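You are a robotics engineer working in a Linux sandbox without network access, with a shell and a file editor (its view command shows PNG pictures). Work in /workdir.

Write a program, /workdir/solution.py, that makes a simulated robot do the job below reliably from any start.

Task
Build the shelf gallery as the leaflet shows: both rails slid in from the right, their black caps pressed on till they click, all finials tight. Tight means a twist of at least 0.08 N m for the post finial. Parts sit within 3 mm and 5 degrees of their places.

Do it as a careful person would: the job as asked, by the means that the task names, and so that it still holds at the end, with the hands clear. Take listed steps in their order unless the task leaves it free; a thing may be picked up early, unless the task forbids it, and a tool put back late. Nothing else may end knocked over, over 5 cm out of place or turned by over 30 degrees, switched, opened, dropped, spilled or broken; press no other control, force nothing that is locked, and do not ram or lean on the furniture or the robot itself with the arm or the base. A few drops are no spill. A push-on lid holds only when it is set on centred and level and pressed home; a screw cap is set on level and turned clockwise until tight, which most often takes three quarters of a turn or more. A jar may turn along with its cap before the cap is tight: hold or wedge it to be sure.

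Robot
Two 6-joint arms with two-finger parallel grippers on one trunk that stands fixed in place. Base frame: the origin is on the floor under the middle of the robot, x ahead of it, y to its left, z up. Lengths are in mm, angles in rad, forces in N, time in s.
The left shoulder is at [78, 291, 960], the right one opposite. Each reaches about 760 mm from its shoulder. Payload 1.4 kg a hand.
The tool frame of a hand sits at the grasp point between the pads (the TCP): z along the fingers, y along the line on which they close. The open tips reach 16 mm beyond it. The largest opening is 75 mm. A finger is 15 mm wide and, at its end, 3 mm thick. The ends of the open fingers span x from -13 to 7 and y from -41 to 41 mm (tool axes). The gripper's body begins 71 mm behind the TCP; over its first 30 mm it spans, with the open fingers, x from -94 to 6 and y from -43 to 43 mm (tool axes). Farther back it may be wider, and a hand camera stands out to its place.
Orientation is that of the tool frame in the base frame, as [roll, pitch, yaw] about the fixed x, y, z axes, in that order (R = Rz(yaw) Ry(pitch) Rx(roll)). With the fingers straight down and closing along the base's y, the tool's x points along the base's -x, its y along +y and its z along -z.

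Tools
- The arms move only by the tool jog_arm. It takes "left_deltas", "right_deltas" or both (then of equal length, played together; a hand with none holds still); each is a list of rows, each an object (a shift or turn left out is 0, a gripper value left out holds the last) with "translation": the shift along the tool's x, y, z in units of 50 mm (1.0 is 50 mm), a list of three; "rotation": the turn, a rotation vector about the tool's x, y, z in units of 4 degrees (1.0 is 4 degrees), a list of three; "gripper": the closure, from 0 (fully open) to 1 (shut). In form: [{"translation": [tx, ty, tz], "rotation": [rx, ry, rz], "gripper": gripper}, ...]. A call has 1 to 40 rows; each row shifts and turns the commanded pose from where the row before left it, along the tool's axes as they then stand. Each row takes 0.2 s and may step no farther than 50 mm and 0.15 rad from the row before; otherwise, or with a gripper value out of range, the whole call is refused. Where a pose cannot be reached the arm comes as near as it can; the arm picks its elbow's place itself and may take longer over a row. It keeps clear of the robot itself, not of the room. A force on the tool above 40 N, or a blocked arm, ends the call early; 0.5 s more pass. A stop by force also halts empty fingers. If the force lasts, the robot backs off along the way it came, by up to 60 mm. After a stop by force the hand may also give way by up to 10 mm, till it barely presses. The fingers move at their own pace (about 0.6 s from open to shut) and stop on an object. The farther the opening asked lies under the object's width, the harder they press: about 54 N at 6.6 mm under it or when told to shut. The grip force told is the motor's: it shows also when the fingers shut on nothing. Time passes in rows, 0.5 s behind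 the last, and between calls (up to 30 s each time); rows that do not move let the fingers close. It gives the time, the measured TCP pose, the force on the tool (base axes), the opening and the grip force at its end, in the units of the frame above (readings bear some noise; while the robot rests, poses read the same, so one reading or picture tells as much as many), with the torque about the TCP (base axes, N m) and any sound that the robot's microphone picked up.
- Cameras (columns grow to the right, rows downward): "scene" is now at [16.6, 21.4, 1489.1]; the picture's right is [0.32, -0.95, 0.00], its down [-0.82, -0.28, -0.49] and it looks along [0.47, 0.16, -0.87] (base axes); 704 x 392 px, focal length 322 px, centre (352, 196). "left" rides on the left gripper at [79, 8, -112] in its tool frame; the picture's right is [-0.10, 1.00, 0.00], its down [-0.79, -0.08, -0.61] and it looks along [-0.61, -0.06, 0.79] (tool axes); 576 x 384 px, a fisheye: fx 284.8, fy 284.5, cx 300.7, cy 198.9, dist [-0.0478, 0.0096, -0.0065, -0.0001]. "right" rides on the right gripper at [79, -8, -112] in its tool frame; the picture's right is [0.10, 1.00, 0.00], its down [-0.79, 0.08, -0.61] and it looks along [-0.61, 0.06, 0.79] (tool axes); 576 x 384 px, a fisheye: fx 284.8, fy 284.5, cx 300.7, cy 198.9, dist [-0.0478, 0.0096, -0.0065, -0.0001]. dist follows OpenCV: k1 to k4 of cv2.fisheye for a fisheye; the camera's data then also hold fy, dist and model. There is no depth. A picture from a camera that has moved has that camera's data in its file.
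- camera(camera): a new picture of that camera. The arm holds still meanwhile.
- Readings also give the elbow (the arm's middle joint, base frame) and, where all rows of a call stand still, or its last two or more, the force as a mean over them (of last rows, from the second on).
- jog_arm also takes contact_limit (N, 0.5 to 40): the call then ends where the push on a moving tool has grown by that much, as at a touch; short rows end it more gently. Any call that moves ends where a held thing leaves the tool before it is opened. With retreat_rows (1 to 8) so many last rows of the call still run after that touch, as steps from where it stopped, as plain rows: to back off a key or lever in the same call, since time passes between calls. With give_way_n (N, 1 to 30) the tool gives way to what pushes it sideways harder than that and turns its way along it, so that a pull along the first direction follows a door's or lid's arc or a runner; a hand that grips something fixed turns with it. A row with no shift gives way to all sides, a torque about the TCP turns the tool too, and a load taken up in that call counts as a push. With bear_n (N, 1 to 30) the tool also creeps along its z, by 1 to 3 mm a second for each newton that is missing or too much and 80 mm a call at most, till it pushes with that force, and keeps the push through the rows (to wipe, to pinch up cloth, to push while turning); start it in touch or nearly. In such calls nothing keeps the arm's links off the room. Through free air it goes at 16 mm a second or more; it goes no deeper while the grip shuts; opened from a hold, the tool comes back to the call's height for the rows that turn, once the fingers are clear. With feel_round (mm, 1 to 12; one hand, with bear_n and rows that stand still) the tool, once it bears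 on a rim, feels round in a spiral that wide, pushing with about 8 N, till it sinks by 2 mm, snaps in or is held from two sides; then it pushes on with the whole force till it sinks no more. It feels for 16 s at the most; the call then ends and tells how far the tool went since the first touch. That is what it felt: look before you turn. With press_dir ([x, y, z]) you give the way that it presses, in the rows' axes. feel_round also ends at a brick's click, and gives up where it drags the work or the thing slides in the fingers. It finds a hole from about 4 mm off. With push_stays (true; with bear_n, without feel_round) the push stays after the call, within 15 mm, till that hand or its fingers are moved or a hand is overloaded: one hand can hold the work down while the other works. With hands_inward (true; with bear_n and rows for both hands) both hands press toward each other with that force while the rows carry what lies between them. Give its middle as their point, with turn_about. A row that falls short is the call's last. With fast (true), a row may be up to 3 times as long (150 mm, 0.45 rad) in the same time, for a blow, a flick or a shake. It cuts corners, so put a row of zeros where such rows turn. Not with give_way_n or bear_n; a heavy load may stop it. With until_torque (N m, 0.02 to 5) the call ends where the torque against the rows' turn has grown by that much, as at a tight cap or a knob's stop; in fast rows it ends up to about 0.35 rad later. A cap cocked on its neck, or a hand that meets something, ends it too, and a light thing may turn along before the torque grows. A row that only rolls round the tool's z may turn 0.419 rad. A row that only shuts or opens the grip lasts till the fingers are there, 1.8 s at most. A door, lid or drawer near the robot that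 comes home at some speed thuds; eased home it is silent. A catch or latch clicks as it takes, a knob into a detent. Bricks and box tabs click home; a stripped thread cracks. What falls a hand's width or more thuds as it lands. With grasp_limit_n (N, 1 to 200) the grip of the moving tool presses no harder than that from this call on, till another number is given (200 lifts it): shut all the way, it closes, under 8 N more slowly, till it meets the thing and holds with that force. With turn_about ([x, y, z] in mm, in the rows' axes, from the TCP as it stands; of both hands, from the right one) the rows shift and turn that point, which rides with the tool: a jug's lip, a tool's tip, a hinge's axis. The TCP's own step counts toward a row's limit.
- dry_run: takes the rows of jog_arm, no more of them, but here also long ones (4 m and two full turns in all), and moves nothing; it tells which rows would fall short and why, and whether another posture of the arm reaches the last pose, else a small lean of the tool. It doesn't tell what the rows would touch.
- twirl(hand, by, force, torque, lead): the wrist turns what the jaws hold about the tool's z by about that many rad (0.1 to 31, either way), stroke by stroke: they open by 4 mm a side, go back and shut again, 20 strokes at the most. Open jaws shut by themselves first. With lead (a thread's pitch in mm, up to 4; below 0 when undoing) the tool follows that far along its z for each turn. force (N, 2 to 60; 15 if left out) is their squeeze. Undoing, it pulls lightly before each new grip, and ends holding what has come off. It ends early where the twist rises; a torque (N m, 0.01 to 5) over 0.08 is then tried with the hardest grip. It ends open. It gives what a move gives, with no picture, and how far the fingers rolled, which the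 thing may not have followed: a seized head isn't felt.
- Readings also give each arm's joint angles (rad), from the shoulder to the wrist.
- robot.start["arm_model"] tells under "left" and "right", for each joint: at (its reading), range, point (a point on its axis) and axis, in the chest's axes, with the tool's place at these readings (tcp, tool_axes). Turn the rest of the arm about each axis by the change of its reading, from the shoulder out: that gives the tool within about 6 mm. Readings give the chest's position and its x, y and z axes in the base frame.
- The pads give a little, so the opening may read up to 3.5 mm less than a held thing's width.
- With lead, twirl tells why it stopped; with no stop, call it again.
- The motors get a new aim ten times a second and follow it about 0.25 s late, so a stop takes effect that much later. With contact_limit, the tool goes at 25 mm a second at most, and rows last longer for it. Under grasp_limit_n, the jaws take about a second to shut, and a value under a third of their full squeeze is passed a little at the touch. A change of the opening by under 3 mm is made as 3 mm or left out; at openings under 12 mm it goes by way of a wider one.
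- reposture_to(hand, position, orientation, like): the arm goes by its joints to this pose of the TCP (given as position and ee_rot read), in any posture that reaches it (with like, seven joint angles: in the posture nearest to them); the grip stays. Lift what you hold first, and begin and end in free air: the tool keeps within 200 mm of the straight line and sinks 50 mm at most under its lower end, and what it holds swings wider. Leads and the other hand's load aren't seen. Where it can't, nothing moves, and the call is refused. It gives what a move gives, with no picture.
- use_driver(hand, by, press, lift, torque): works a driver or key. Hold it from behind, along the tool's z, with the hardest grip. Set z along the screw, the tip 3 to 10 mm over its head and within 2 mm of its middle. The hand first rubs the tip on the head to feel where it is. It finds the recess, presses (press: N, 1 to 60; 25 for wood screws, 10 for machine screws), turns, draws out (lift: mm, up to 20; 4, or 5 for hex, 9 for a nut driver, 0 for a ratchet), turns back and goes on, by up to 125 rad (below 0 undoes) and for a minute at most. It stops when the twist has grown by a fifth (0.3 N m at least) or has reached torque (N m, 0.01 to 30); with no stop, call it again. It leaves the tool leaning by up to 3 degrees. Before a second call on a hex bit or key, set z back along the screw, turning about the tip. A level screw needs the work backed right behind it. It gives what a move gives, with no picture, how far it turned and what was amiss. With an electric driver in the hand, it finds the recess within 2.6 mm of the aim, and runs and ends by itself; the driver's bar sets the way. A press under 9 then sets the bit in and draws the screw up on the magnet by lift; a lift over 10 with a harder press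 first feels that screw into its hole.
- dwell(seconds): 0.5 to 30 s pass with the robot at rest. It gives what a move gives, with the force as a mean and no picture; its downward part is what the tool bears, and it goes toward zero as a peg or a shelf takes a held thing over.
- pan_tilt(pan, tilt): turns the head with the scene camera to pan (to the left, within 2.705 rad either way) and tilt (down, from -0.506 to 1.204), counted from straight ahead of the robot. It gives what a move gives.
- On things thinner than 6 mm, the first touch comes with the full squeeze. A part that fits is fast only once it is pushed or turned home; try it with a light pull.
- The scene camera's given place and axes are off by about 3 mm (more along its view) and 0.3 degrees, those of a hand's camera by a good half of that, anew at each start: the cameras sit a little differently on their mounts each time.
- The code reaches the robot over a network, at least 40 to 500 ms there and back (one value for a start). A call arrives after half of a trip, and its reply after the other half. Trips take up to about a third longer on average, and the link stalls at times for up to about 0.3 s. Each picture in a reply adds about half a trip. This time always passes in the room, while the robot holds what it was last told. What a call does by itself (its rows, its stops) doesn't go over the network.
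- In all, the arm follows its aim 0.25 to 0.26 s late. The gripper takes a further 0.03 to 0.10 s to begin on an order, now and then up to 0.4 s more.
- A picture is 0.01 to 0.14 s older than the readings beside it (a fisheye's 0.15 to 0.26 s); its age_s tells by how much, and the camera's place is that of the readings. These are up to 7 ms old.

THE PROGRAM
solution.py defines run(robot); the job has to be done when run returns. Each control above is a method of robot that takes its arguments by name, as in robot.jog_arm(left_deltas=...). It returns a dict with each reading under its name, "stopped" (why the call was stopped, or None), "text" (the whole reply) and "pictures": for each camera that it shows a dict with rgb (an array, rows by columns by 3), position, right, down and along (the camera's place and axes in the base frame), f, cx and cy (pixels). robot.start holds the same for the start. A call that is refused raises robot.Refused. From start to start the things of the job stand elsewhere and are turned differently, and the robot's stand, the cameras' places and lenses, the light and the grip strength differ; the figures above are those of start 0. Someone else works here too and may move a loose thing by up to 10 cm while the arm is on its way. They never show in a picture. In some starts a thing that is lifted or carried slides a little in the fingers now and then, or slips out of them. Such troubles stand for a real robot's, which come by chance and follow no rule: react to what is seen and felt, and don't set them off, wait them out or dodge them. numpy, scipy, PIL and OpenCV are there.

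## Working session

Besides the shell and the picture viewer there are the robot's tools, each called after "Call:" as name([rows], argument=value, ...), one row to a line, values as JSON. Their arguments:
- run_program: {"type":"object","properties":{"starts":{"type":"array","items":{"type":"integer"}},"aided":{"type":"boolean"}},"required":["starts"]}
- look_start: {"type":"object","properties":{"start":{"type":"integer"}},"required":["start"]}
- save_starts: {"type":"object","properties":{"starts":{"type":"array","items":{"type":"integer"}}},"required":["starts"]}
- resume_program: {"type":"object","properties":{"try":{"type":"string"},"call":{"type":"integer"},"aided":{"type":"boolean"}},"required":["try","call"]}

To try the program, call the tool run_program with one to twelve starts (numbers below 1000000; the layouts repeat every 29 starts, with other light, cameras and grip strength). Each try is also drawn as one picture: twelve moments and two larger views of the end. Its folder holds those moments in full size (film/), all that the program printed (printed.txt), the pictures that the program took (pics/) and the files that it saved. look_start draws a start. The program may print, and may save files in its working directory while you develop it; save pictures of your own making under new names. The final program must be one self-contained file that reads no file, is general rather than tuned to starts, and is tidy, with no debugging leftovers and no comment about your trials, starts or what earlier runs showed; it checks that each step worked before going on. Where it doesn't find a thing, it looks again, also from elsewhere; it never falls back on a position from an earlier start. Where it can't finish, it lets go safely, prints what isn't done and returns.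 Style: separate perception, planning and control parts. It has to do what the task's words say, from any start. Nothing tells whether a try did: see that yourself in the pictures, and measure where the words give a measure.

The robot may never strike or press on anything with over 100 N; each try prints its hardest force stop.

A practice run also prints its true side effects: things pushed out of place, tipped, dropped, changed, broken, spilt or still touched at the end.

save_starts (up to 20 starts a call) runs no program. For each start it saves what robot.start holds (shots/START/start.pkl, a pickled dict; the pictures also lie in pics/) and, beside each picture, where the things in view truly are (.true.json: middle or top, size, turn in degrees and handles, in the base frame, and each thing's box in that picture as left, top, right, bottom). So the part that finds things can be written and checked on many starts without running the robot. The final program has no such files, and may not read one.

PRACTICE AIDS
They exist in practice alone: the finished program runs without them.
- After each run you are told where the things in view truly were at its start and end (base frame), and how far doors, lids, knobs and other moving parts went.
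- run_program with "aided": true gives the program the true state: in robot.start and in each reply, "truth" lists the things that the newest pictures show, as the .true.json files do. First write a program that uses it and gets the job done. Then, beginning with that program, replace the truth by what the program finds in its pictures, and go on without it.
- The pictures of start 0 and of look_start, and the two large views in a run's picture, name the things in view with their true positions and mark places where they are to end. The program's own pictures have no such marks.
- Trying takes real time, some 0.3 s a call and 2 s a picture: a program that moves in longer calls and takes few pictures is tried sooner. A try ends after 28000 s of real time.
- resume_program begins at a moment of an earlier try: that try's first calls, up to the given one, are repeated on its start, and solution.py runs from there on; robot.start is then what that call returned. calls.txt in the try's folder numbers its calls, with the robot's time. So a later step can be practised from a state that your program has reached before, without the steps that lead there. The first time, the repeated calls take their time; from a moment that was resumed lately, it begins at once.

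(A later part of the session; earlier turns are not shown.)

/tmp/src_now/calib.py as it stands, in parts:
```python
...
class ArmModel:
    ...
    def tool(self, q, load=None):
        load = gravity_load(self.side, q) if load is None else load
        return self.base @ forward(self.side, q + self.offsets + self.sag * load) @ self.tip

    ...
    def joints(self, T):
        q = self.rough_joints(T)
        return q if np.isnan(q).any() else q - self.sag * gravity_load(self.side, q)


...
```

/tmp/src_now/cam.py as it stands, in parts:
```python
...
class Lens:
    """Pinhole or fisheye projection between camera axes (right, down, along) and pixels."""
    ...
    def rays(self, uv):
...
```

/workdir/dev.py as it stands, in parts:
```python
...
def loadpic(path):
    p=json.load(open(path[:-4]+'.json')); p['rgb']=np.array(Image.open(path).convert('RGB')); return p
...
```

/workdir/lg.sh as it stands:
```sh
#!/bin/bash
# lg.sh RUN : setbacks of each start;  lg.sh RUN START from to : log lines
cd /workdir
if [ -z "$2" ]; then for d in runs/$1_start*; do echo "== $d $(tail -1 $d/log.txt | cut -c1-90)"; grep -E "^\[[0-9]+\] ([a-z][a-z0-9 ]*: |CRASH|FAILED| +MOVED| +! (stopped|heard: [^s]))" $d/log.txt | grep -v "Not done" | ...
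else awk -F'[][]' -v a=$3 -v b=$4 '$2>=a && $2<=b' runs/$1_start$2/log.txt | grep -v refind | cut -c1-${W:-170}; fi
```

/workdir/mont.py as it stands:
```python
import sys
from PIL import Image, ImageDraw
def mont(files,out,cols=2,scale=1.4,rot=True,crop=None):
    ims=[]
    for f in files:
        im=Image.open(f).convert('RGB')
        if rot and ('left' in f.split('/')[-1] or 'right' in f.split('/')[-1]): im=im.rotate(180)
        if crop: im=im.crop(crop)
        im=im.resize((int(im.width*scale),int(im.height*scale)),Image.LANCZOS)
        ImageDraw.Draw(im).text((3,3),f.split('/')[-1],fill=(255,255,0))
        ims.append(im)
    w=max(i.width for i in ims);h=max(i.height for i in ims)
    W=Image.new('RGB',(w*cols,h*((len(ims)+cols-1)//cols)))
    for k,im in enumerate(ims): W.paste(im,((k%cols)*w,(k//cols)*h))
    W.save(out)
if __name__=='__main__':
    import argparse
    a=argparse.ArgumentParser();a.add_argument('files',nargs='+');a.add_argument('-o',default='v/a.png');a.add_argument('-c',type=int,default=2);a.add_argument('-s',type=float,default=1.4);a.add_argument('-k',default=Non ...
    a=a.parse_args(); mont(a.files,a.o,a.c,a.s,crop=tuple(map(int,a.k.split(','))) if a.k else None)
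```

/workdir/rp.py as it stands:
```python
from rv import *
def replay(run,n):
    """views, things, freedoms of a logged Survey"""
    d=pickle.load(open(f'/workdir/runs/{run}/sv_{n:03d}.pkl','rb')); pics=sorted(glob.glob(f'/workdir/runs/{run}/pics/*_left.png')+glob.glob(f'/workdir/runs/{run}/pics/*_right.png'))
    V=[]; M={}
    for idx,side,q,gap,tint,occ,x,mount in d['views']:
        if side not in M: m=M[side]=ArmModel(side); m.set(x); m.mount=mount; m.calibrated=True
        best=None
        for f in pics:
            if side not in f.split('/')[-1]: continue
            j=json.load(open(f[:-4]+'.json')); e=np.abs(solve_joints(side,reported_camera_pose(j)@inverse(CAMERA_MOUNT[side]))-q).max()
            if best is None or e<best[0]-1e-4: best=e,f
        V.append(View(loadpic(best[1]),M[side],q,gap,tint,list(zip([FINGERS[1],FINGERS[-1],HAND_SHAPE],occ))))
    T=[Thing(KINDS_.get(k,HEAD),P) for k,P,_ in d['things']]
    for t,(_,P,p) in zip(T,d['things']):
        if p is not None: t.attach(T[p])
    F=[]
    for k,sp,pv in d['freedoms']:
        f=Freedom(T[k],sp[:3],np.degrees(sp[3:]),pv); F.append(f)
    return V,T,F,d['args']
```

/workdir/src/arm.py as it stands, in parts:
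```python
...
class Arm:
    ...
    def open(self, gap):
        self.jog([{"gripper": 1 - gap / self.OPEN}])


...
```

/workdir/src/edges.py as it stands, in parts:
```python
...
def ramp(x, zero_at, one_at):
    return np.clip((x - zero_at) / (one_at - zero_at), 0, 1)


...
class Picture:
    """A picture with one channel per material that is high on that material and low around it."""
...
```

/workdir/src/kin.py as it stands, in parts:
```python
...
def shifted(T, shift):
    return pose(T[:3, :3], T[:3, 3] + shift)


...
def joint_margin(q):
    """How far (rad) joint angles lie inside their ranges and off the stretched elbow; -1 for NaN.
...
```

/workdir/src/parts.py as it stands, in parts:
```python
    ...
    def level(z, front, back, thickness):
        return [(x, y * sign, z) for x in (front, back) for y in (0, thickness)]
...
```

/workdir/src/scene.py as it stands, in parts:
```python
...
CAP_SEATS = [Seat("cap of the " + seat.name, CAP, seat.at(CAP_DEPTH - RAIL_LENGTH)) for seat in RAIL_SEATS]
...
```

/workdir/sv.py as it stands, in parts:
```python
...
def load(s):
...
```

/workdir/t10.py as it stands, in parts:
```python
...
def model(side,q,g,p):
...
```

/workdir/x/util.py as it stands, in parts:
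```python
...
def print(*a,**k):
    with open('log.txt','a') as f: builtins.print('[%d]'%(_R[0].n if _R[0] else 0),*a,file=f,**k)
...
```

View /workdir/v/a.png

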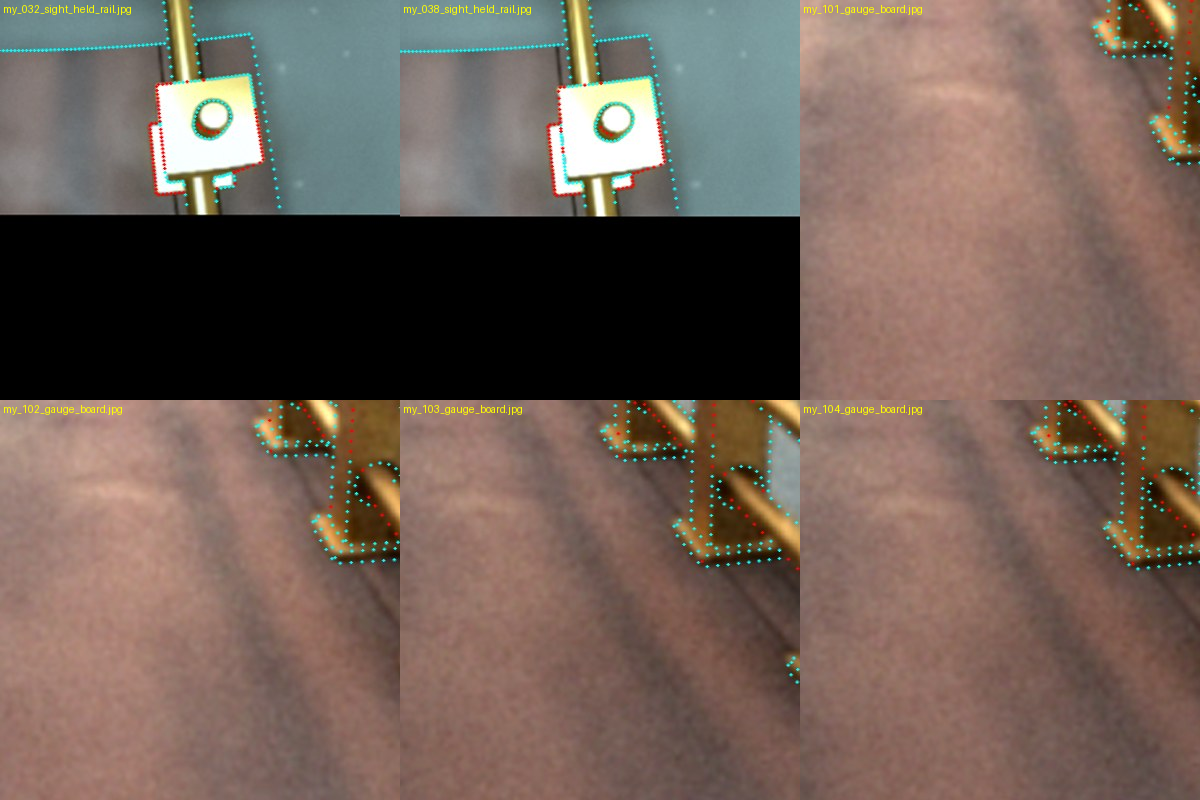

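```bash
cd /workdir && cat > t_g2.py <<'E'
from rp import *
import builtins
from multiprocessing import Pool
def job(f):
    raw=loadpic(f); rgb=raw['rgb'].astype(np.float32)
    smooth=cv2.GaussianBlur(rgb,(0,0),0.6); level = smooth[..., :2].min(2)
    burnt = ramp(level / max(np.percentile(level, 99.95), 205), 0.72, 0.88)
    if (burnt==1).sum()<2000: return []
    count, labels = cv2.connectedComponents(cv2.dilate((burnt == 1).astype(np.uint8), np.ones((5, 5), np.uint8)))
    area=np.bincount(labels.ravel())
    if area[1:].max()<3000: return []
    p=Picture(raw); brassy=np.bincount(labels.ravel(), p.brass.ravel())
    out=[]
    for k in np.flatnonzero(area>3000)[1:]:
        m=labels==k; v,u=np.nonzero(m)
        out.append((f,int(area[k]),brassy[k]/area[k],float(np.median(level[m])),float(np.percentile(level,99.95)),u.mean(),v.mean(),(burnt[m]==1).mean(), np.median(smooth[m],axis=0)))
    return out
if __name__=='__main__':
    fs=[f for r in ('060','059','054','053') for f in glob.glob(f'runs/{r}_start*/pics/*_[lr]*t.png')]
    with Pool(2) as P: R=sum(P.map(job,fs,50),[])
    pickle.dump(R,open('burnt.pkl','wb')); builtins.print(len(fs),len(R))
E
time python t_g2.py; ls runs/060_start167/pics | grep png | awk -F_ '$1>1255 && $1<1350' | tr '\n' ' '; sed -n 1262,1286p runs/060_start167/calls.txt | tr '\n' ';'
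```

```text
4895 4903
1269_right.png 1274_right.png 1292_right.png 1304_right.png 1308_left.png 1309_right.png 1322_right.png 1326_left.png 1327_right.png 1338_right.png 1262 2919.7 s jog_arm;1263 2922.7 s jog_arm;1264 2923.2 s dry_run;1265 2929.3 s jog_arm;1266 2930.5 s reposture_to;1267 2931.3 s dry_run;1268 2938.1 s jog_arm;1269 2939.3 s reposture_to;1270 2939.8 s camera;1271 2944.5 s jog_arm;1272 2946.8 s jog_arm;1273 2948.8 s jog_arm;1274 2950.2 s jog_arm;1275 2951.4 s reposture_to;1276 2952.6 s reposture_to;1277 2953.9 s jog_arm;1278 2955.1 s jog_arm;1279 2956.6 s jog_arm;1280 2958.0 s jog_arm;1281 2962.1 s jog_arm;1282 2962.8 s dry_run;1283 2967.5 s jog_arm;1284 2968.7 s reposture_to;1285 2969.2 s camera;1286 2973.9 s jog_arm;
real	2m26.530s
user	3m50.121s
sys	0m45.910s
```

```bash
cd /workdir && python - <<'E'
import pickle,numpy as np,cv2
R=pickle.load(open('burnt.pkl','rb'))
A=np.array([r[1:8] for r in R])
print(np.percentile(A[:,0],[5,25,50,75,95]))
for lo,hi in ((3000,4000),(4000,6000),(6000,9000),(9000,14000),(14000,1e9)):
    m=(A[:,0]>=lo)&(A[:,0]<hi); print(lo,hi,m.sum(),[(t,int((m&(A[:,1]>t)).sum()),int((m&(A[:,1]>t)&(A[:,2]/A[:,3]>0.96)).sum())) for t in (0.005,0.01,0.03,0.06)])
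rng=np.random.default_rng(0)
def sheet(S,name):
    ims=[]
    for r in S:
        im=cv2.imread(r[0]); cv2.circle(im,(int(r[5]),int(r[6])),8,(255,0,255),2); im=cv2.resize(im,(240,160),interpolation=cv2.INTER_AREA)
        cv2.putText(im,'%d b%.3f %d/%d'%(r[1],r[2],r[3],r[4]),(2,155),0,0.42,(0,255,255),1); ims.append(im)
    while len(ims)%6: ims.append(ims[0]*0)
    cv2.imwrite(name,np.vstack([np.hstack(ims[k:k+6]) for k in range(0,len(ims),6)]))
S=[r for r in R if 4000<r[1]<16000 and r[2]>0.008]
S=sorted([S[k] for k in rng.choice(len(S),36,replace=False)],key=lambda r:r[3]/r[4])
sheet(S,'v/a.png')
E
python mont.py runs/060_start167/pics/1269_right.png runs/060_start167/pics/1274_right.png runs/060_start167/pics/1292_right.png runs/060_start167/pics/1304_right.png -o v/b.png -c 2 -s 1
```

```text
[ 3270.1  4512.   7267.  12714.5 23933.9]
3000 4000 844 [(0.005, 250, 42), (0.01, 184, 40), (0.03, 95, 21), (0.06, 51, 11)]
4000 6000 1118 [(0.005, 313, 39), (0.01, 234, 36), (0.03, 122, 27), (0.06, 86, 18)]
6000 9000 973 [(0.005, 218, 22), (0.01, 161, 18), (0.03, 85, 12), (0.06, 49, 11)]
9000 14000 932 [(0.005, 187, 15), (0.01, 111, 7), (0.03, 56, 2), (0.06, 10, 1)]
14000 1000000000.0 1036 [(0.005, 239, 73), (0.01, 178, 62), (0.03, 78, 38), (0.06, 31, 16)]
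```

View /workdir/v/a.png

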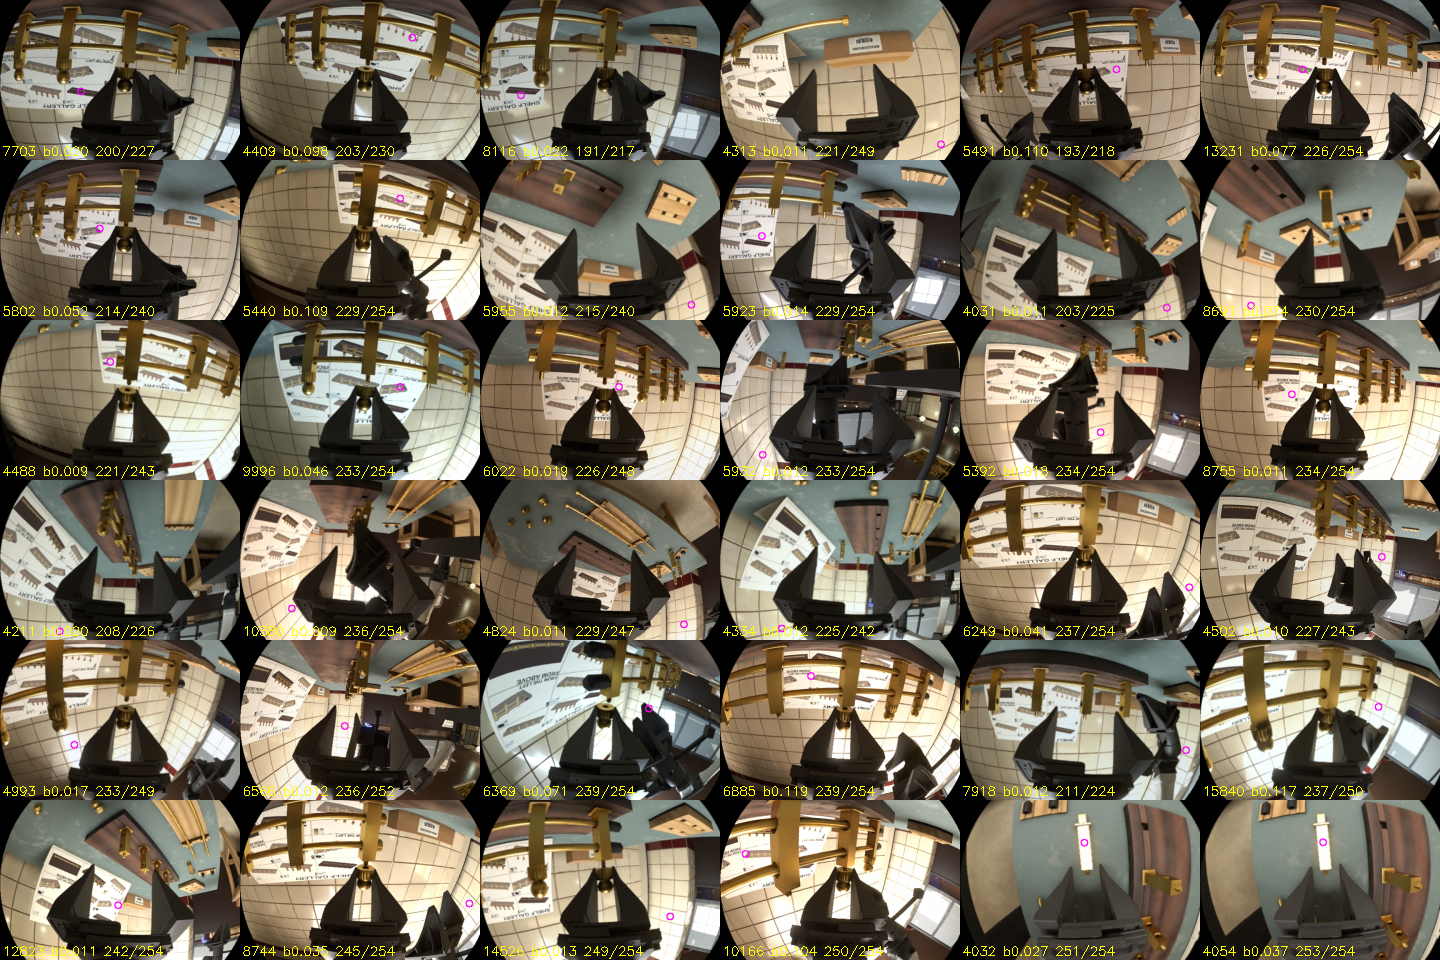

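```bash
cd /workdir && cat src/cam.py; cat > t_g3.py <<'E'
from rp import *
import builtins
R=pickle.load(open('burnt.pkl','rb'))
S=[]
for r in R:
    j=json.load(open(r[0][:-4]+'.json')); j['rgb']=np.zeros((384,576,3)); L=Lens(j)
    ray=L.rays(np.array([[r[5],r[6]]]))[0]; ray=ray/np.linalg.norm(ray)
    z=(np.column_stack([j['right'],j['down'],j['along']])@ray)[2]
    S.append((z,)+r)
S.sort(key=lambda s:s[0])
builtins.print([(t,sum(s[0]<t for s in S)) for t in (-0.95,-0.9,-0.85,-0.8,-0.7,-0.6)])
ims=[]
T=[s for s in S if s[0]<-0.7]
for s in [T[int(k)] for k in np.linspace(0,len(T)-1,36)]:
    r=s[1:]; im=cv2.imread(r[0]); cv2.circle(im,(int(r[5]),int(r[6])),8,(255,0,255),2); im=cv2.resize(im,(240,160),interpolation=cv2.INTER_AREA)
    cv2.putText(im,'%.2f %d b%.3f %d/%d'%(s[0],r[1],r[2],r[3],r[4]),(2,155),0,0.42,(0,255,255),1); ims.append(im)
cv2.imwrite('v/a.png',np.vstack([np.hstack(ims[k:k+6]) for k in range(0,len(ims),6)]))
E
python t_g3.py
```

```text
# ----------------------------------------------------------------------------
# Perception: camera model
# ----------------------------------------------------------------------------
class Lens:
    """Pinhole or fisheye projection between camera axes (right, down, along) and pixels."""

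    def __init__(self, picture):
        self.f = vec(picture["f"], picture.get("fy", picture["f"]))
        self.centre = vec(picture["cx"], picture["cy"]) - 0.5
        self.dist = np.asarray(picture["dist"], float) if picture.get("model") == "fisheye" else None
        self.height, self.width = picture["rgb"].shape[:2]

    def _bend(self, theta):
        t = theta * theta
        k = self.dist
        return theta * (1 + t * (k[0] + t * (k[1] + t * (k[2] + t * k[3]))))

    def project(self, p):
        if self.dist is None:
            return p[..., :2] / np.maximum(p[..., 2:], 1e-3) * self.f + self.centre
        r = np.maximum(np.hypot(p[..., 0], p[..., 1]), 1e-9)
        theta = np.arctan2(r, p[..., 2])
        radius = self._bend(np.minimum(theta, 1.3)) + np.maximum(theta - 1.3, 0)
        return p[..., :2] * (radius / r)[..., None] * self.f + self.centre

    def rays(self, uv):
        m = (np.asarray(uv, float) - self.centre) / self.f
        if self.dist is None:
            d = np.concatenate([m, np.ones(m.shape[:-1] + (1,))], -1)
            return d / np.linalg.norm(d, axis=-1, keepdims=True)
        r = np.maximum(np.linalg.norm(m, axis=-1), 1e-9)
        table = np.linspace(0, 1.4, 700)
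        theta = np.interp(r, self._bend(table), table)
        return np.concatenate([m * (np.sin(theta) / r)[..., None], np.cos(theta)[..., None]], -1)
[(-0.95, np.int64(25)), (-0.9, np.int64(25)), (-0.85, np.int64(26)), (-0.8, np.int64(30)), (-0.7, np.int64(69)), (-0.6, np.int64(126))]
```

View /workdir/v/a.png

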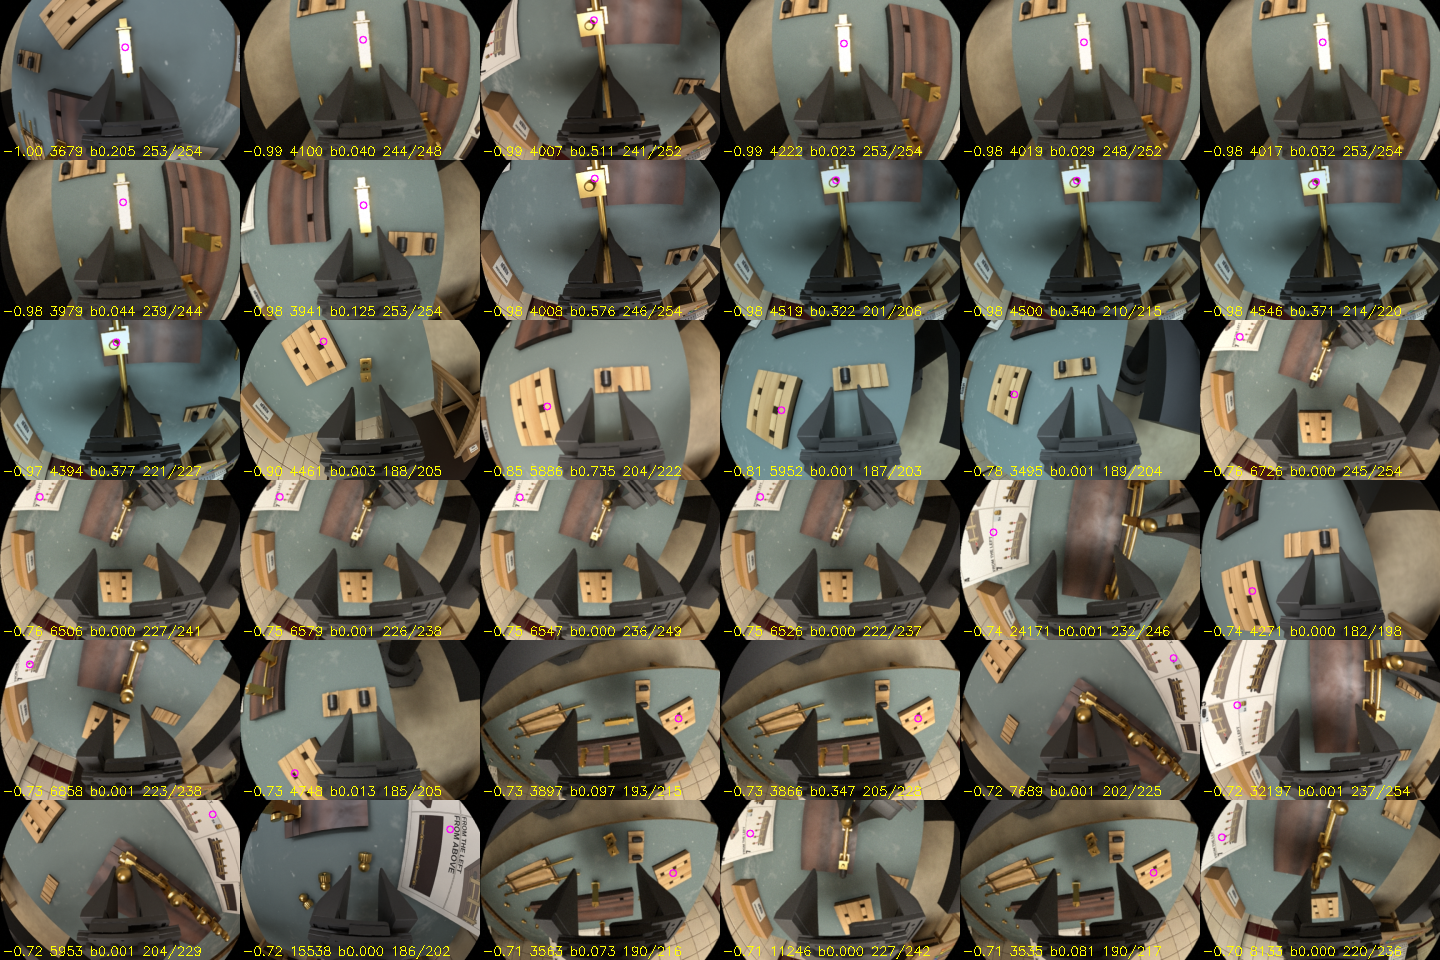

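View /workdir/v/b.png

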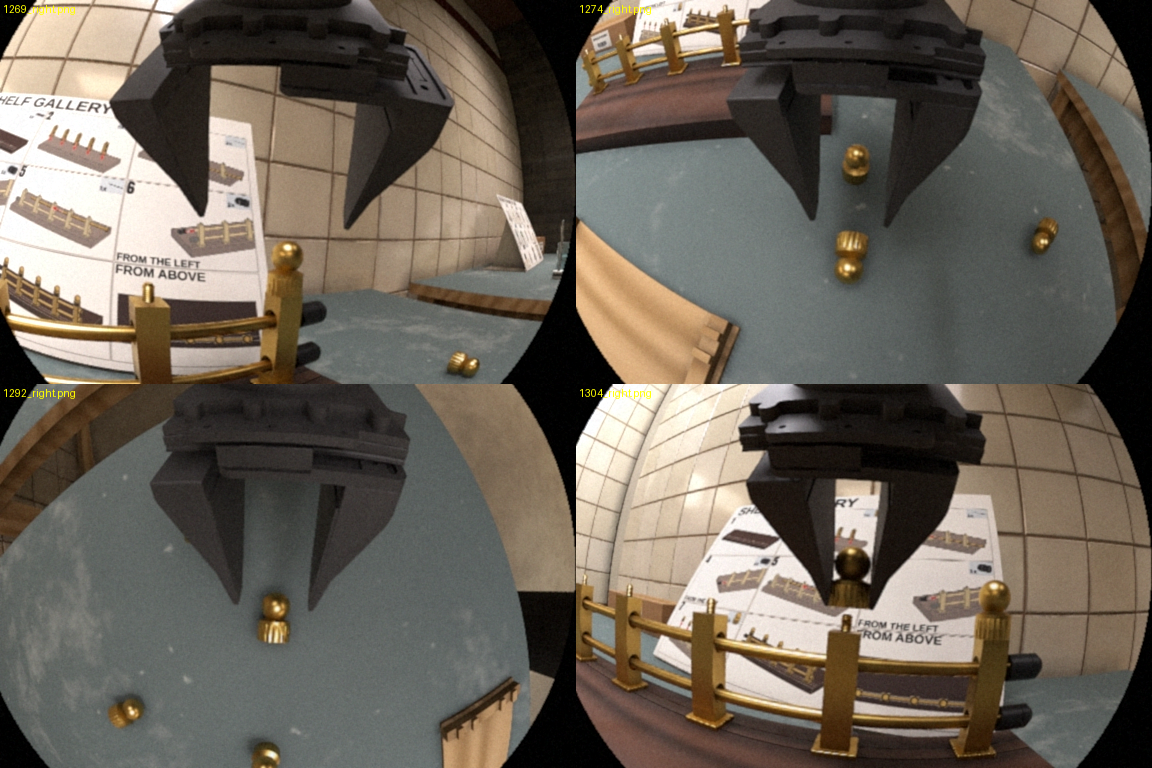

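```bash
cd /workdir && cat src/kin.py | sed -n 60,193p; grep -n "def plan_stroke" -A40 src/grasp.py; grep -n "def plan_standoff" -A22 src/room.py
```

```text
    if p is not None:
        T[:3, 3] = p
    return T


def inverse(T):
    return pose(T[:3, :3].T, -T[:3, :3].T @ T[:3, 3])


def apply(T, points):
    return np.asarray(points, float) @ T[:3, :3].T + T[:3, 3]


def shifted(T, shift):
    return pose(T[:3, :3], T[:3, 3] + shift)


def blend(A, B, t):
    R = A[:3, :3] @ rot_exp(t * rot_log(A[:3, :3].T @ B[:3, :3]))
    return pose(R, (1 - t) * A[:3, 3] + t * B[:3, 3])


def twist(x):
    """Pose for a shift x[:3] and a rotation vector x[3:6]."""
    return pose(rot_exp(x[3:6]), x[:3])


def untwist(T):
    return np.concatenate([T[:3, 3], rot_log(T[:3, :3])])


def pose_gap(A, B):
    """Distance (mm) and angle (rad) between two poses."""
    return np.linalg.norm(A[:3, 3] - B[:3, 3]), np.linalg.norm(rot_log(A[:3, :3].T @ B[:3, :3]))


def wrap(a, period=2 * math.pi):
    return (a + period / 2) % period - period / 2


def heading(a):
    return vec(math.cos(a), math.sin(a), 0)


def tool_axes(z, y):
    """Orientation with the fingers along z, closing as nearly as possible along y."""
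    z = unit(z)
    y = unit(y - z * np.dot(y, z))
    return np.column_stack([np.cross(y, z), y, z])


def tool_down(yaw=0.0, lean=0.0):
    """Fingers down, camera on the side opposite to `yaw`; `lean` swings the tips towards `yaw`."""
    return rot_z(yaw) @ rot_y(-lean) @ np.diag([-1.0, 1.0, -1.0])


# ----------------------------------------------------------------------------
# Arm kinematics (both arms in the right arm's sign convention)
# ----------------------------------------------------------------------------
ARM_BASE = {"left": vec(60, 300, 960), "right": vec(60, -300, 960)}
SHOULDER_OUT, UPPER_ARM, WRIST_DROP = 20.0, 264.0, 74.0
FOREARM = vec(245, 0, 60)
ELBOW_CRANK = math.atan2(FOREARM[2], FOREARM[0])
TCP_FROM_WRIST = vec(44, 0, 166.3)
JOINT_LOW = vec(-2.5, -1.536, 0.035, -1.536, -1.536, -2.059)
JOINT_HIGH = vec(2.5, 2.059, 3.054, 1.536, 1.536, 2.059)
STRETCHED_ELBOW = 0.35
JOINT_STIFFNESS = vec(80, 80, 80, 10, 10, 10)


def arm_chain(side, q):
    """Tool pose, a point on each joint's axis, and the axes."""
    R1 = rot_z(q[0])
    shoulder = ARM_BASE[side] + R1[:, 0] * SHOULDER_OUT
    elbow = shoulder + R1 @ rot_y(q[1]) @ vec(0, 0, UPPER_ARM)
    wrist = elbow + R1 @ rot_y(q[1] + q[2] - math.pi / 2) @ FOREARM
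    R4 = R1 @ rot_y(q[1] + q[2] + q[3] - math.pi)
    centre = wrist - R4[:, 2] * WRIST_DROP
    R = R4 @ rot_x(-q[4]) @ rot_z(-q[5]) @ np.diag([-1.0, 1.0, -1.0])
    points = np.array([ARM_BASE[side], shoulder, elbow, wrist, centre, centre])
    axes = np.array([UP, R1[:, 1], R1[:, 1], R1[:, 1], -R4[:, 0], R[:, 2]])
    return pose(R, centre + R @ TCP_FROM_WRIST), points, axes


def bearing_of(point, side):
    return np.arctan2(point[..., 1] - ARM_BASE[side][1], point[..., 0] - ARM_BASE[side][0])


def forward(side, q):
    return arm_chain(side, q)[0]


def jacobian(side, q):
    T, points, axes = arm_chain(side, q)
    return np.vstack([np.cross(axes, T[:3, 3] - points).T, axes.T])


def solve_joints(side, T):
    """Elbow-up joint angles for tool poses (..., 4, 4); NaN where one lies beyond the arm's length."""
    R = T[..., :3, :3]
    centre = T[..., :3, 3] - R @ TCP_FROM_WRIST - ARM_BASE[side]
    q0 = np.arctan2(centre[..., 1], centre[..., 0])
    c, s = np.cos(q0)[..., None], np.sin(q0)[..., None]
    ahead, across = c * R[..., 0, :] + s * R[..., 1, :], c * R[..., 1, :] - s * R[..., 0, :]
    pitch = np.arctan2(-ahead[..., 2], -R[..., 2, 2])
    q4 = -np.arcsin(np.clip(across[..., 2], -1, 1))
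    q5 = np.arctan2(across[..., 0], across[..., 1])
    r = np.hypot(centre[..., 0], centre[..., 1]) + WRIST_DROP * np.sin(pitch) - SHOULDER_OUT
    h = centre[..., 2] + WRIST_DROP * np.cos(pitch)
    fore = math.hypot(FOREARM[0], FOREARM[2])
    cos_bend = (r * r + h * h - UPPER_ARM ** 2 - fore ** 2) / (2 * UPPER_ARM * fore)
    bend = np.arccos(np.where(np.abs(cos_bend) <= 1, cos_bend, np.nan))
    q1 = np.arctan2(r, h) - np.arctan2(fore * np.sin(bend), UPPER_ARM + fore * cos_bend)
    q2 = bend + ELBOW_CRANK
    return np.stack([q0, q1, q2, wrap(pitch + math.pi - q1 - q2), q4, q5], -1)


def joint_margin(q):
    """How far (rad) joint angles lie inside their ranges and off the stretched elbow; -1 for NaN.

    The straighter the elbow, the farther the wrist may truly be bent beyond its reading."""
    wrist = JOINT_HIGH[3] - q[..., 3] - 0.06 / np.maximum(q[..., 2] - ELBOW_CRANK, 0.1)
    margin = np.min([np.minimum(q - JOINT_LOW, JOINT_HIGH - q).min(-1), (q[..., 2] - STRETCHED_ELBOW) / 2, wrist], axis=0)
    return np.nan_to_num(margin, nan=-1.0)


def gravity_load(side, q):
    """Torque (N m) that the arm's own weight puts on each joint."""
    T, points, axes = arm_chain(side, q)
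    centres = np.array([(points[1] + points[2]) / 2, (points[2] + points[3]) / 2, 0.3 * points[3] + 0.7 * points[4],
                        apply(T, vec(-44, 0, -150)), apply(T, vec(-30, 0, -80))])
    weights = vec(1.3, 0.9, 0.4, 0.4, 0.7) * 9.81e-3
    levers = np.array([weights[max(j - 1, 0):] @ (centres[max(j - 1, 0):] - points[j]) for j in range(6)])
    return levers[:, 0] * axes[:, 1] - levers[:, 1] * axes[:, 0]
236:def plan_stroke(rooms, seat):
237-    """The longest easy clockwise stroke round a finial at the pose `seat`: a side, and tool poses in the seat's frame."""
238-    best = 1.0, None, None
239-    for side, room in rooms.items():
240-        for tools, cost in zip(TURNING.tools, rate_grasps(room, TURNING, [seat])):
241-            for first in np.flatnonzero(np.isfinite(cost)):
242-                order = (first - np.arange(len(cost))) % len(cost)
243-                worth = np.cumsum(1 - cost[order] / 4.5)
244-                if worth.max() > best[0]:
245-                    best = worth.max(), side, tools[order[:worth.argmax() + 1]]
246-    return best[1:]
247-
248-
249-FINGER_END = np.array([(x, y * (3 + 0.165 * up), 16 - up) for up in np.arange(0, 21, 2.0) for y in (-1, 0, 1)
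250-                       for x in np.linspace(-4.4 - 0.78 * up, 6.5, 6)])
251-
252-
253-def plan_prod(room, points, way, force):
254-    """A cost, and tool poses with the shut fingers' flank behind a rail's head at each of the points, to push along `way`."""
255-    axes = np.array([tool_down(math.radians(yaw), math.radians(lean)) @ rot_z(math.radians(spin))
256-                     for yaw in range(0, 360, 12) for lean in range(0, 76, 12) for spin in range(0, 360, 45)])
257-    axes = axes[axes[:, :, 2] @ way > -0.1]
258-    ways, centre = way @ axes, vec(-1.5, 0, 10)
259-    ahead = ways @ (FINGER_END - centre).T
260-    touching = ((FINGER_END - centre) ** 2).sum(1) - ahead ** 2 < 7 ** 2
261-    reach = axes @ centre + np.outer(np.where(touching, ahead, -np.inf).max(1), way)
262-    stages = [np.array([pose(R, point - r) for R, r in zip(axes, reach)]) for point in points]
263-    cost = rate_tools(room, stages + with_approach(stages[0])[1:], 0.0) - 2 * np.abs(ways[:, 1])
264-    usable = np.isfinite(cost)
265-    cost[usable] += 2 * rate_giving(room.model, stages[-1][usable], points[-1], force * way)
266-    return cost.min(), [tools[cost.argmin()] for tools in stages]
```

```bash
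cd /workdir && cat > t_g4.py <<'E'
from rp import *
import builtins
from PIL import Image
ims=[]
for n in (100,102,104,68):
    V,T,F,a=replay('060_start167',n); v=V[0]
    builtins.print(n,np.degrees(v.q),'margin %.3f'%joint_margin(v.q),v.model.tool(v.q)[:3,3], 'offsets',np.degrees(v.model.offsets))
    if n in (102,104): ims.append(np.clip(v.picture.rgb[::-1,::-1],0,255).astype('u1'))
Image.fromarray(np.hstack(ims)).save('v/a.png')
E
python t_g4.py; cat src/calib.py | sed -n 1,75p; grep -n "def plan_standoff" -A22 src/*.py
```

```text
100 [ 28.1  45.6  91.3 -23.3  10.6   2.6] margin 0.622 [615.3 -45.7 844.8] offsets [-0.6 -0.3  1.3  4.4 -0.5  3.8]
102 [  8.1  58.3  43.7  49.4 -50.2 -65.3] margin 0.207 [ 609.5 -125.1  899.1] offsets [-0.6 -0.3  1.3  4.4 -0.5  3.8]
104 [  9.   49.4  62.4  30.6 -46.1 -52.5] margin 0.369 [ 605.5 -122.5  894.8] offsets [-0.6 -0.3  1.3  4.4 -0.5  3.8]
68 [ -1.5  70.8  48.6  29.6 -43.6  69.2] margin 0.249 [ 643.3 -177.7  817.8] offsets [-0.6 -0.3  1.3  4.4 -0.5  3.8]


# ----------------------------------------------------------------------------
# Perception: where an arm truly is, and the views of its camera
# ----------------------------------------------------------------------------
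class ArmModel:
    """Maps the joint angles that the motors read to the true poses of tool and camera.

    Its parameters are the joints' offsets, their sag under load, and small misplacements of base and tool."""

    MEAN = np.concatenate([np.zeros(6), np.radians([0, 0.08, -0.2, 0.6, 0.25, 0.7]), np.zeros(12)])
    SPREAD = np.concatenate([np.radians([1, 1.2, 2.5, 3, 1, 3]), np.radians([0.01, 0.05, 0.3, 0.3, 0.2, 0.3]),
                             [10, 5, 3, 0.003, 0.003, 0.003], [1.5, 1.2, 1.2, 0.002, 0.002, 0.002]])

    def __init__(self, side):
        self.side = side
        self.mount = CAMERA_MOUNT[side]
        self.calibrated = False
        self.set(self.MEAN)

    def set(self, x):
        self.x = x.copy()
        self.offsets, self.sag = self.x[:6], self.x[6:12]
        at_base = pose(p=ARM_BASE[self.side])
        self.base, self.tip = at_base @ twist(x[12:18]) @ inverse(at_base), twist(x[18:24])

    def tool(self, q, load=None):
        load = gravity_load(self.side, q) if load is None else load
        return self.base @ forward(self.side, q + self.offsets + self.sag * load) @ self.tip

    def rough_joints(self, T):
        """Readings for true tool poses (..., 4, 4), leaving out the sag."""
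        return solve_joints(self.side, inverse(self.base) @ T @ inverse(self.tip)) - self.offsets

    def joints(self, T):
        q = self.rough_joints(T)
        return q if np.isnan(q).any() else q - self.sag * gravity_load(self.side, q)


class View:
    """A picture of a hand camera, with the arm's state at that moment and the bodies of the other hand."""

    def __init__(self, raw, model, q, gap, table_tint=None, occluders=()):
        self.picture, self.occluders = Picture(raw, table_tint), list(occluders)
        self.lens, self.model, self.q, self.gap = self.picture.lens, model, q, gap
        self.load = gravity_load(model.side, q)
        self.update()

    def update(self):
        """Takes over the arm model's present state."""
        self.tool = self.model.tool(self.q, self.load)
        self.camera = self.tool @ self.model.mount
        self.from_base, self.from_tool = inverse(self.camera), inverse(self.model.mount)
        self.hand_mask = self.picture.rim | self.mask_of(hand_bodies(self.model.side, self.gap), self.from_tool, 8)
        fingers = self.mask_of(finger_bodies(self.gap), self.from_tool, 3 if self.model.calibrated else 8)
        self.picture.blocked = (self.hand_mask | fingers).astype(np.float32)

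    def shows(self, points):
        """Which of the points (base frame) lie in the free part of the picture."""
        seen = apply(self.from_base, points)
        uv = self.lens.project(seen)
        inside = (seen[:, 2] > 5) & (uv > 2).all(1) & (uv < vec(self.lens.width - 3, self.lens.height - 3)).all(1)
        return inside & (read_along(self.picture.blocked, uv[:, None])[:, 0] < 0.5)

    def may_show(self, thing):
        seen = apply(self.from_base, thing.middle)
        reach = np.linalg.norm(seen)
        return seen[2] + thing.shape.radius > 0.5 * reach and reach < 600 + thing.shape.radius

    def mask_of(self, bodies, to_camera, grow):
        return silhouette(self.lens, [(shape, to_camera @ T) for shape, T in bodies], grow)


def fit_mount(model, views):
    """Finds the camera's place on the gripper from the outlines of the fingers."""
src/grasp.py:196:def plan_standoff(room, T, gap):
src/grasp.py-197-    """A pose straight back from the tool pose T, if possible with the fingers well clear of everything.
src/grasp.py-198-
src/grasp.py-199-    It is turned a little where the joints' ranges call for that."""
src/grasp.py-200-    for turn in [np.zeros(3)] + [angle * axis for angle in (0.05, -0.05, 0.1, -0.1, 0.2, -0.2) for axis in np.eye(3)]:
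src/grasp.py-201-        tools = np.array([T @ pose(rot_exp(turn), -back * UP) for back in np.arange(APPROACH - 10, 101, 10)])
src/grasp.py-202-        tools = tools[joint_margin(room.model.rough_joints(tools)) > 0.03]
src/grasp.py-203-        if len(tools):
src/grasp.py-204-            return tools[np.minimum(room.hand_clearance(tools, gap), TRAVEL_CLEARANCE).argmax()]
src/grasp.py-205-    return T
src/grasp.py-206-
src/grasp.py-207-
src/grasp.py-208-def rate_giving(model, tools, point, force):
src/grasp.py-209-    """Cost of how far the soft joints give when the tool exerts a force at a point."""
src/grasp.py-210-    costs = []
src/grasp.py-211-    for q in model.rough_joints(tools):
src/grasp.py-212-        _, origins, axes = arm_chain(model.side, q + model.offsets)
src/grasp.py-213-        levers = np.cross(axes, point - origins)
src/grasp.py-214-        gives = levers @ force / 1000 / JOINT_STIFFNESS
src/grasp.py-215-        costs.append(8 * np.abs(gives).max() + (np.linalg.norm(gives @ levers) / 40) ** 2)
src/grasp.py-216-    return np.array(costs)
src/grasp.py-217-
src/grasp.py-218-
```

View /workdir/v/a.png

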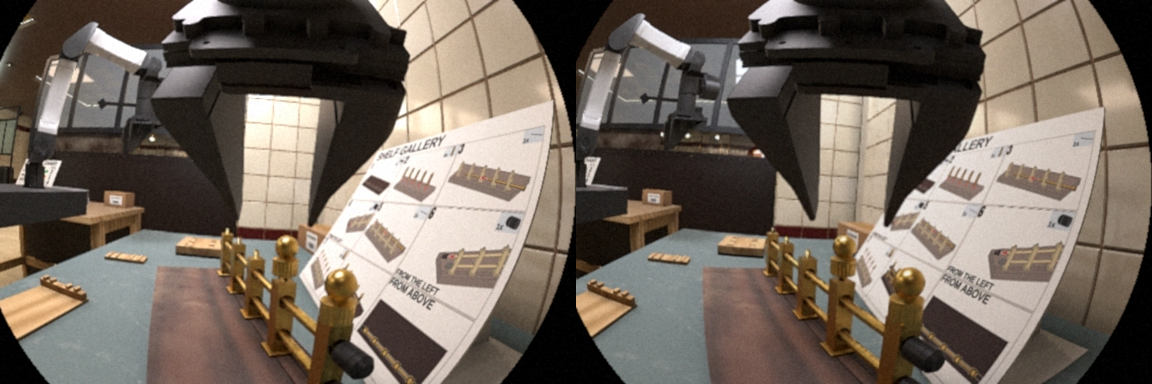

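```bash
cd /workdir && ./lg.sh 054 134 380 700 | grep -v "head_evidence\|sight_in_seat\|# lags" | cut -c1-170 | head -60; cat > t_g5.py <<'E'
from rp import *
import builtins
from PIL import Image
V,T,F,a=replay('060_start167',68); v=V[0]
B=T[0].pose; way=B[:3,:3]@CAP_SEATS[1].way
for d in (0,6,17.5,23.5,-10):
    q=v.model.joints(shifted(v.tool,-d*way)); builtins.print(d,np.degrees(q),'%.3f'%joint_margin(q))
builtins.print(v.tool, way)
Image.fromarray(np.hstack([np.clip(v.picture.rgb[::-1,::-1],0,255).astype('u1') for v in V])).save('v/a.png')
E
python t_g5.py; ls runs/060_start167/ck*
```

```text
[385]    grip [-1.1 -0.1  0.5  0.2 -0.2 -0. ] gap 6.8
[399]     #51 sight_held l board 0.72/432 [ 0.8 -0.  -0.1 -0.1  0.1 -0. ] rail 0.70/114 [ 1.5 -0.4  0.7  0.5  0.   0.2] cams 1.3
[399]     # held err [ 2.7 -0.4 -0.9]
[416]     #52 sight_held l board 0.79/153 [ 0.3 -1.3 -0.5  0.5  0.5 -0.3] rail 0.79/38 [-0.5  0.2 -0.   0.   0.4  0.1] cams
[416]     # held err [ 4.5 -0.2 -1.8]
[416]    threaded [[  0.4  -0.  217.9]
[423]     #54 shaft_goes_on l shaft behind a supposed head 0.00/40 [0. 0. 0. 0. 0. 0.] cams
[423]     #57 shaft_goes_on l shaft behind a supposed head 0.00/40 [0. 0. 0. 0. 0. 0.] cams
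[423]   inspect upper rail 196.9 TRUE [ -0.2  -0.1 -32.5] yaw -90 tilt 90 board [499.0, 145.0]
[427]     #60 gauge l board 0.86/199 [ 0.1  0.2 -1.3 -0.2  0.   0.5] cams
[455]     #62 shaft_goes_on l shaft behind a supposed head 0.00/38 [0. 0. 0. 0. 0. 0.] cams
[455]   inspect upper rail -0.3 TRUE [-0.2 -0.1 -0.5] yaw -90 tilt 90 board [499.0, 145.0]
[455] DONE upper rail t=882 TRUE [-0.2 -0.1 -0.5] yaw -90 tilt 90 board [499.0, 145.0]
[455]   take cap lying [322.6 316.  746.2] left lean 42 (np.float64(15.2),)
[459]     #65 sight_lying l cap 0.06/28 [ 1.2  2.5 -0.  -0.  -0.   1.3] cams
[459] cap of the upper rail: the cap is not where it was
[459] SETBACK in <lambda> fit_cap fetch take2 take
[537] SURVEY {'board': 1, 'post holder': 1, 'rail rest': 1, 'cap rest': 1, 'rail': 2, 'post': 5, 'finial': 5, 'cap': 2} board [491.1 141.3] 88.8
[537]   take cap lying [348.6 328.3 745.4] left lean 42 (np.float64(15.2),)
[541]     #68 sight_lying l cap 0.91/28 [-1.4 -2.3  0.7  0.   0.   0.1] cams
[548]    grip [ 2.1 -0.3 -0.4  0.1  0.5 -0. ] gap 14.4
[562]   set down cap upright [ 333.  -251.9  742. ]
[562]   take cap upright [ 333.  -251.9  742. ] right lean 18 (np.float64(15.2),)
[569]     #69 sight_lying r cap 0.90/20 [1.  3.  0.3 0.  0.  0.1] cams
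[575]    grip [ 0.5 -0.2  0.6  0.1  0.   0.2] gap 14.4
[587]     #70 sight_held r board 0.75/545 [-1.7  0.8  0.3 -0.1  0.1 -0.1] cap 0.65/22 [ 0.7  0.2 -2.2 -0.7 -9.6  0.3] cams 2.0
[587]     # held err [ 0.  -0.8  1.2]
[591]     #71 gauge l board 0.78/299 [ 1.7 -1.1  1.1  0.1  0.2 -0.1] cams
[596]    hold 63.5 lean 0 [-0.1  0.8  1.9 -0.1 -0.2  0.1] 7.2
[604]    slipped on [  7.7  -0.5 -16.2   0.6   0.3   2.2] False backing [ 2.   1.1  1.  -0.   0.2 -0. ]
[607]    pressed 6.0 9.0 [-11.6  -2.6   2.1] [ 2.1 -0.2 -0.4] [-9.7 -0.7  2.2] [10.4 -0.6  2.2]
[608]    pressed 14.0 13.1 [-12.4  -5.2   1.5] [ 8.5 -0.6 -1. ] [-16.2   0.7   0.6] [16.  -0.1  2.4]
[609]    pressed 15.9 15.9 [-13.2  -5.3   1.6] [10.2 -0.8 -0.3] [-18.3   0.5  -0.1] [18.8 -1.2  3.9]
[610]    borne 17 [-13.   -5.3   1.5] [10.1 -0.6 -0.4] [-17.9  -0.2   0.3] [18.4 -0.2  3.7]
[611]    pressed 15.9 18.8 [-13.   -5.3   1.4] [11.8 -1.  -0.4] [-18.4  -0.2  -0.3] [21.4 -2.1  4.7]
[612]    borne 20 [-11.9  -5.3   1.4] [12.2 -1.  -0.1] [-19.7  -0.4   0.9] [21.5 -0.7  4.6]
[613]    pressed 15.9 21.6 [-11.9  -5.2   1.3] [13.7 -1.5  0.3] [-20.   -0.6   0.9] [24.1  1.7  5. ]
[614]    borne 23 [-10.   -6.7   1.2] [13.7 -1.8  0.2] [-21.9   1.6   1.7] [24.3  0.7  4.8]
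[624] cap of the upper rail: the cap did not snap on
[624] SETBACK in <lambda> fit_cap squeeze
[637]   set down cap upright [356.2   1.  748. ]
0 [ -1.5  70.8  48.6  29.6 -43.6  69.2] 0.249
6 [ -0.9  70.1  50.2  28.3 -43.3  70. ] 0.263
17.5 [  0.3  68.8  52.8  25.8 -42.8  71.5] 0.286
23.5 [  0.9  68.2  54.1  24.6 -42.5  72.2] 0.297
-10 [ -2.5  72.1  45.8  32.  -44.   67.9] 0.224
[[  -0.5    0.8    0.3  643.3]
 [   0.7    0.2    0.7 -177.7]
 [   0.5    0.6   -0.7  817.8]
 [   0.     0.     0.     1. ]] [ 0.2 -1.   0. ]
runs/060_start167/ck_108.pkl
runs/060_start167/ck_1203.pkl
runs/060_start167/ck_146.pkl
runs/060_start167/ck_1492.pkl
runs/060_start167/ck_176.pkl
runs/060_start167/ck_1907.pkl
runs/060_start167/ck_211.pkl
runs/060_start167/ck_2197.pkl
runs/060_start167/ck_2474.pkl
runs/060_start167/ck_304.pkl
runs/060_start167/ck_36.pkl
runs/060_start167/ck_388.pkl
runs/060_start167/ck_489.pkl
runs/060_start167/ck_72.pkl
runs/060_start167/ck_940.pkl
```

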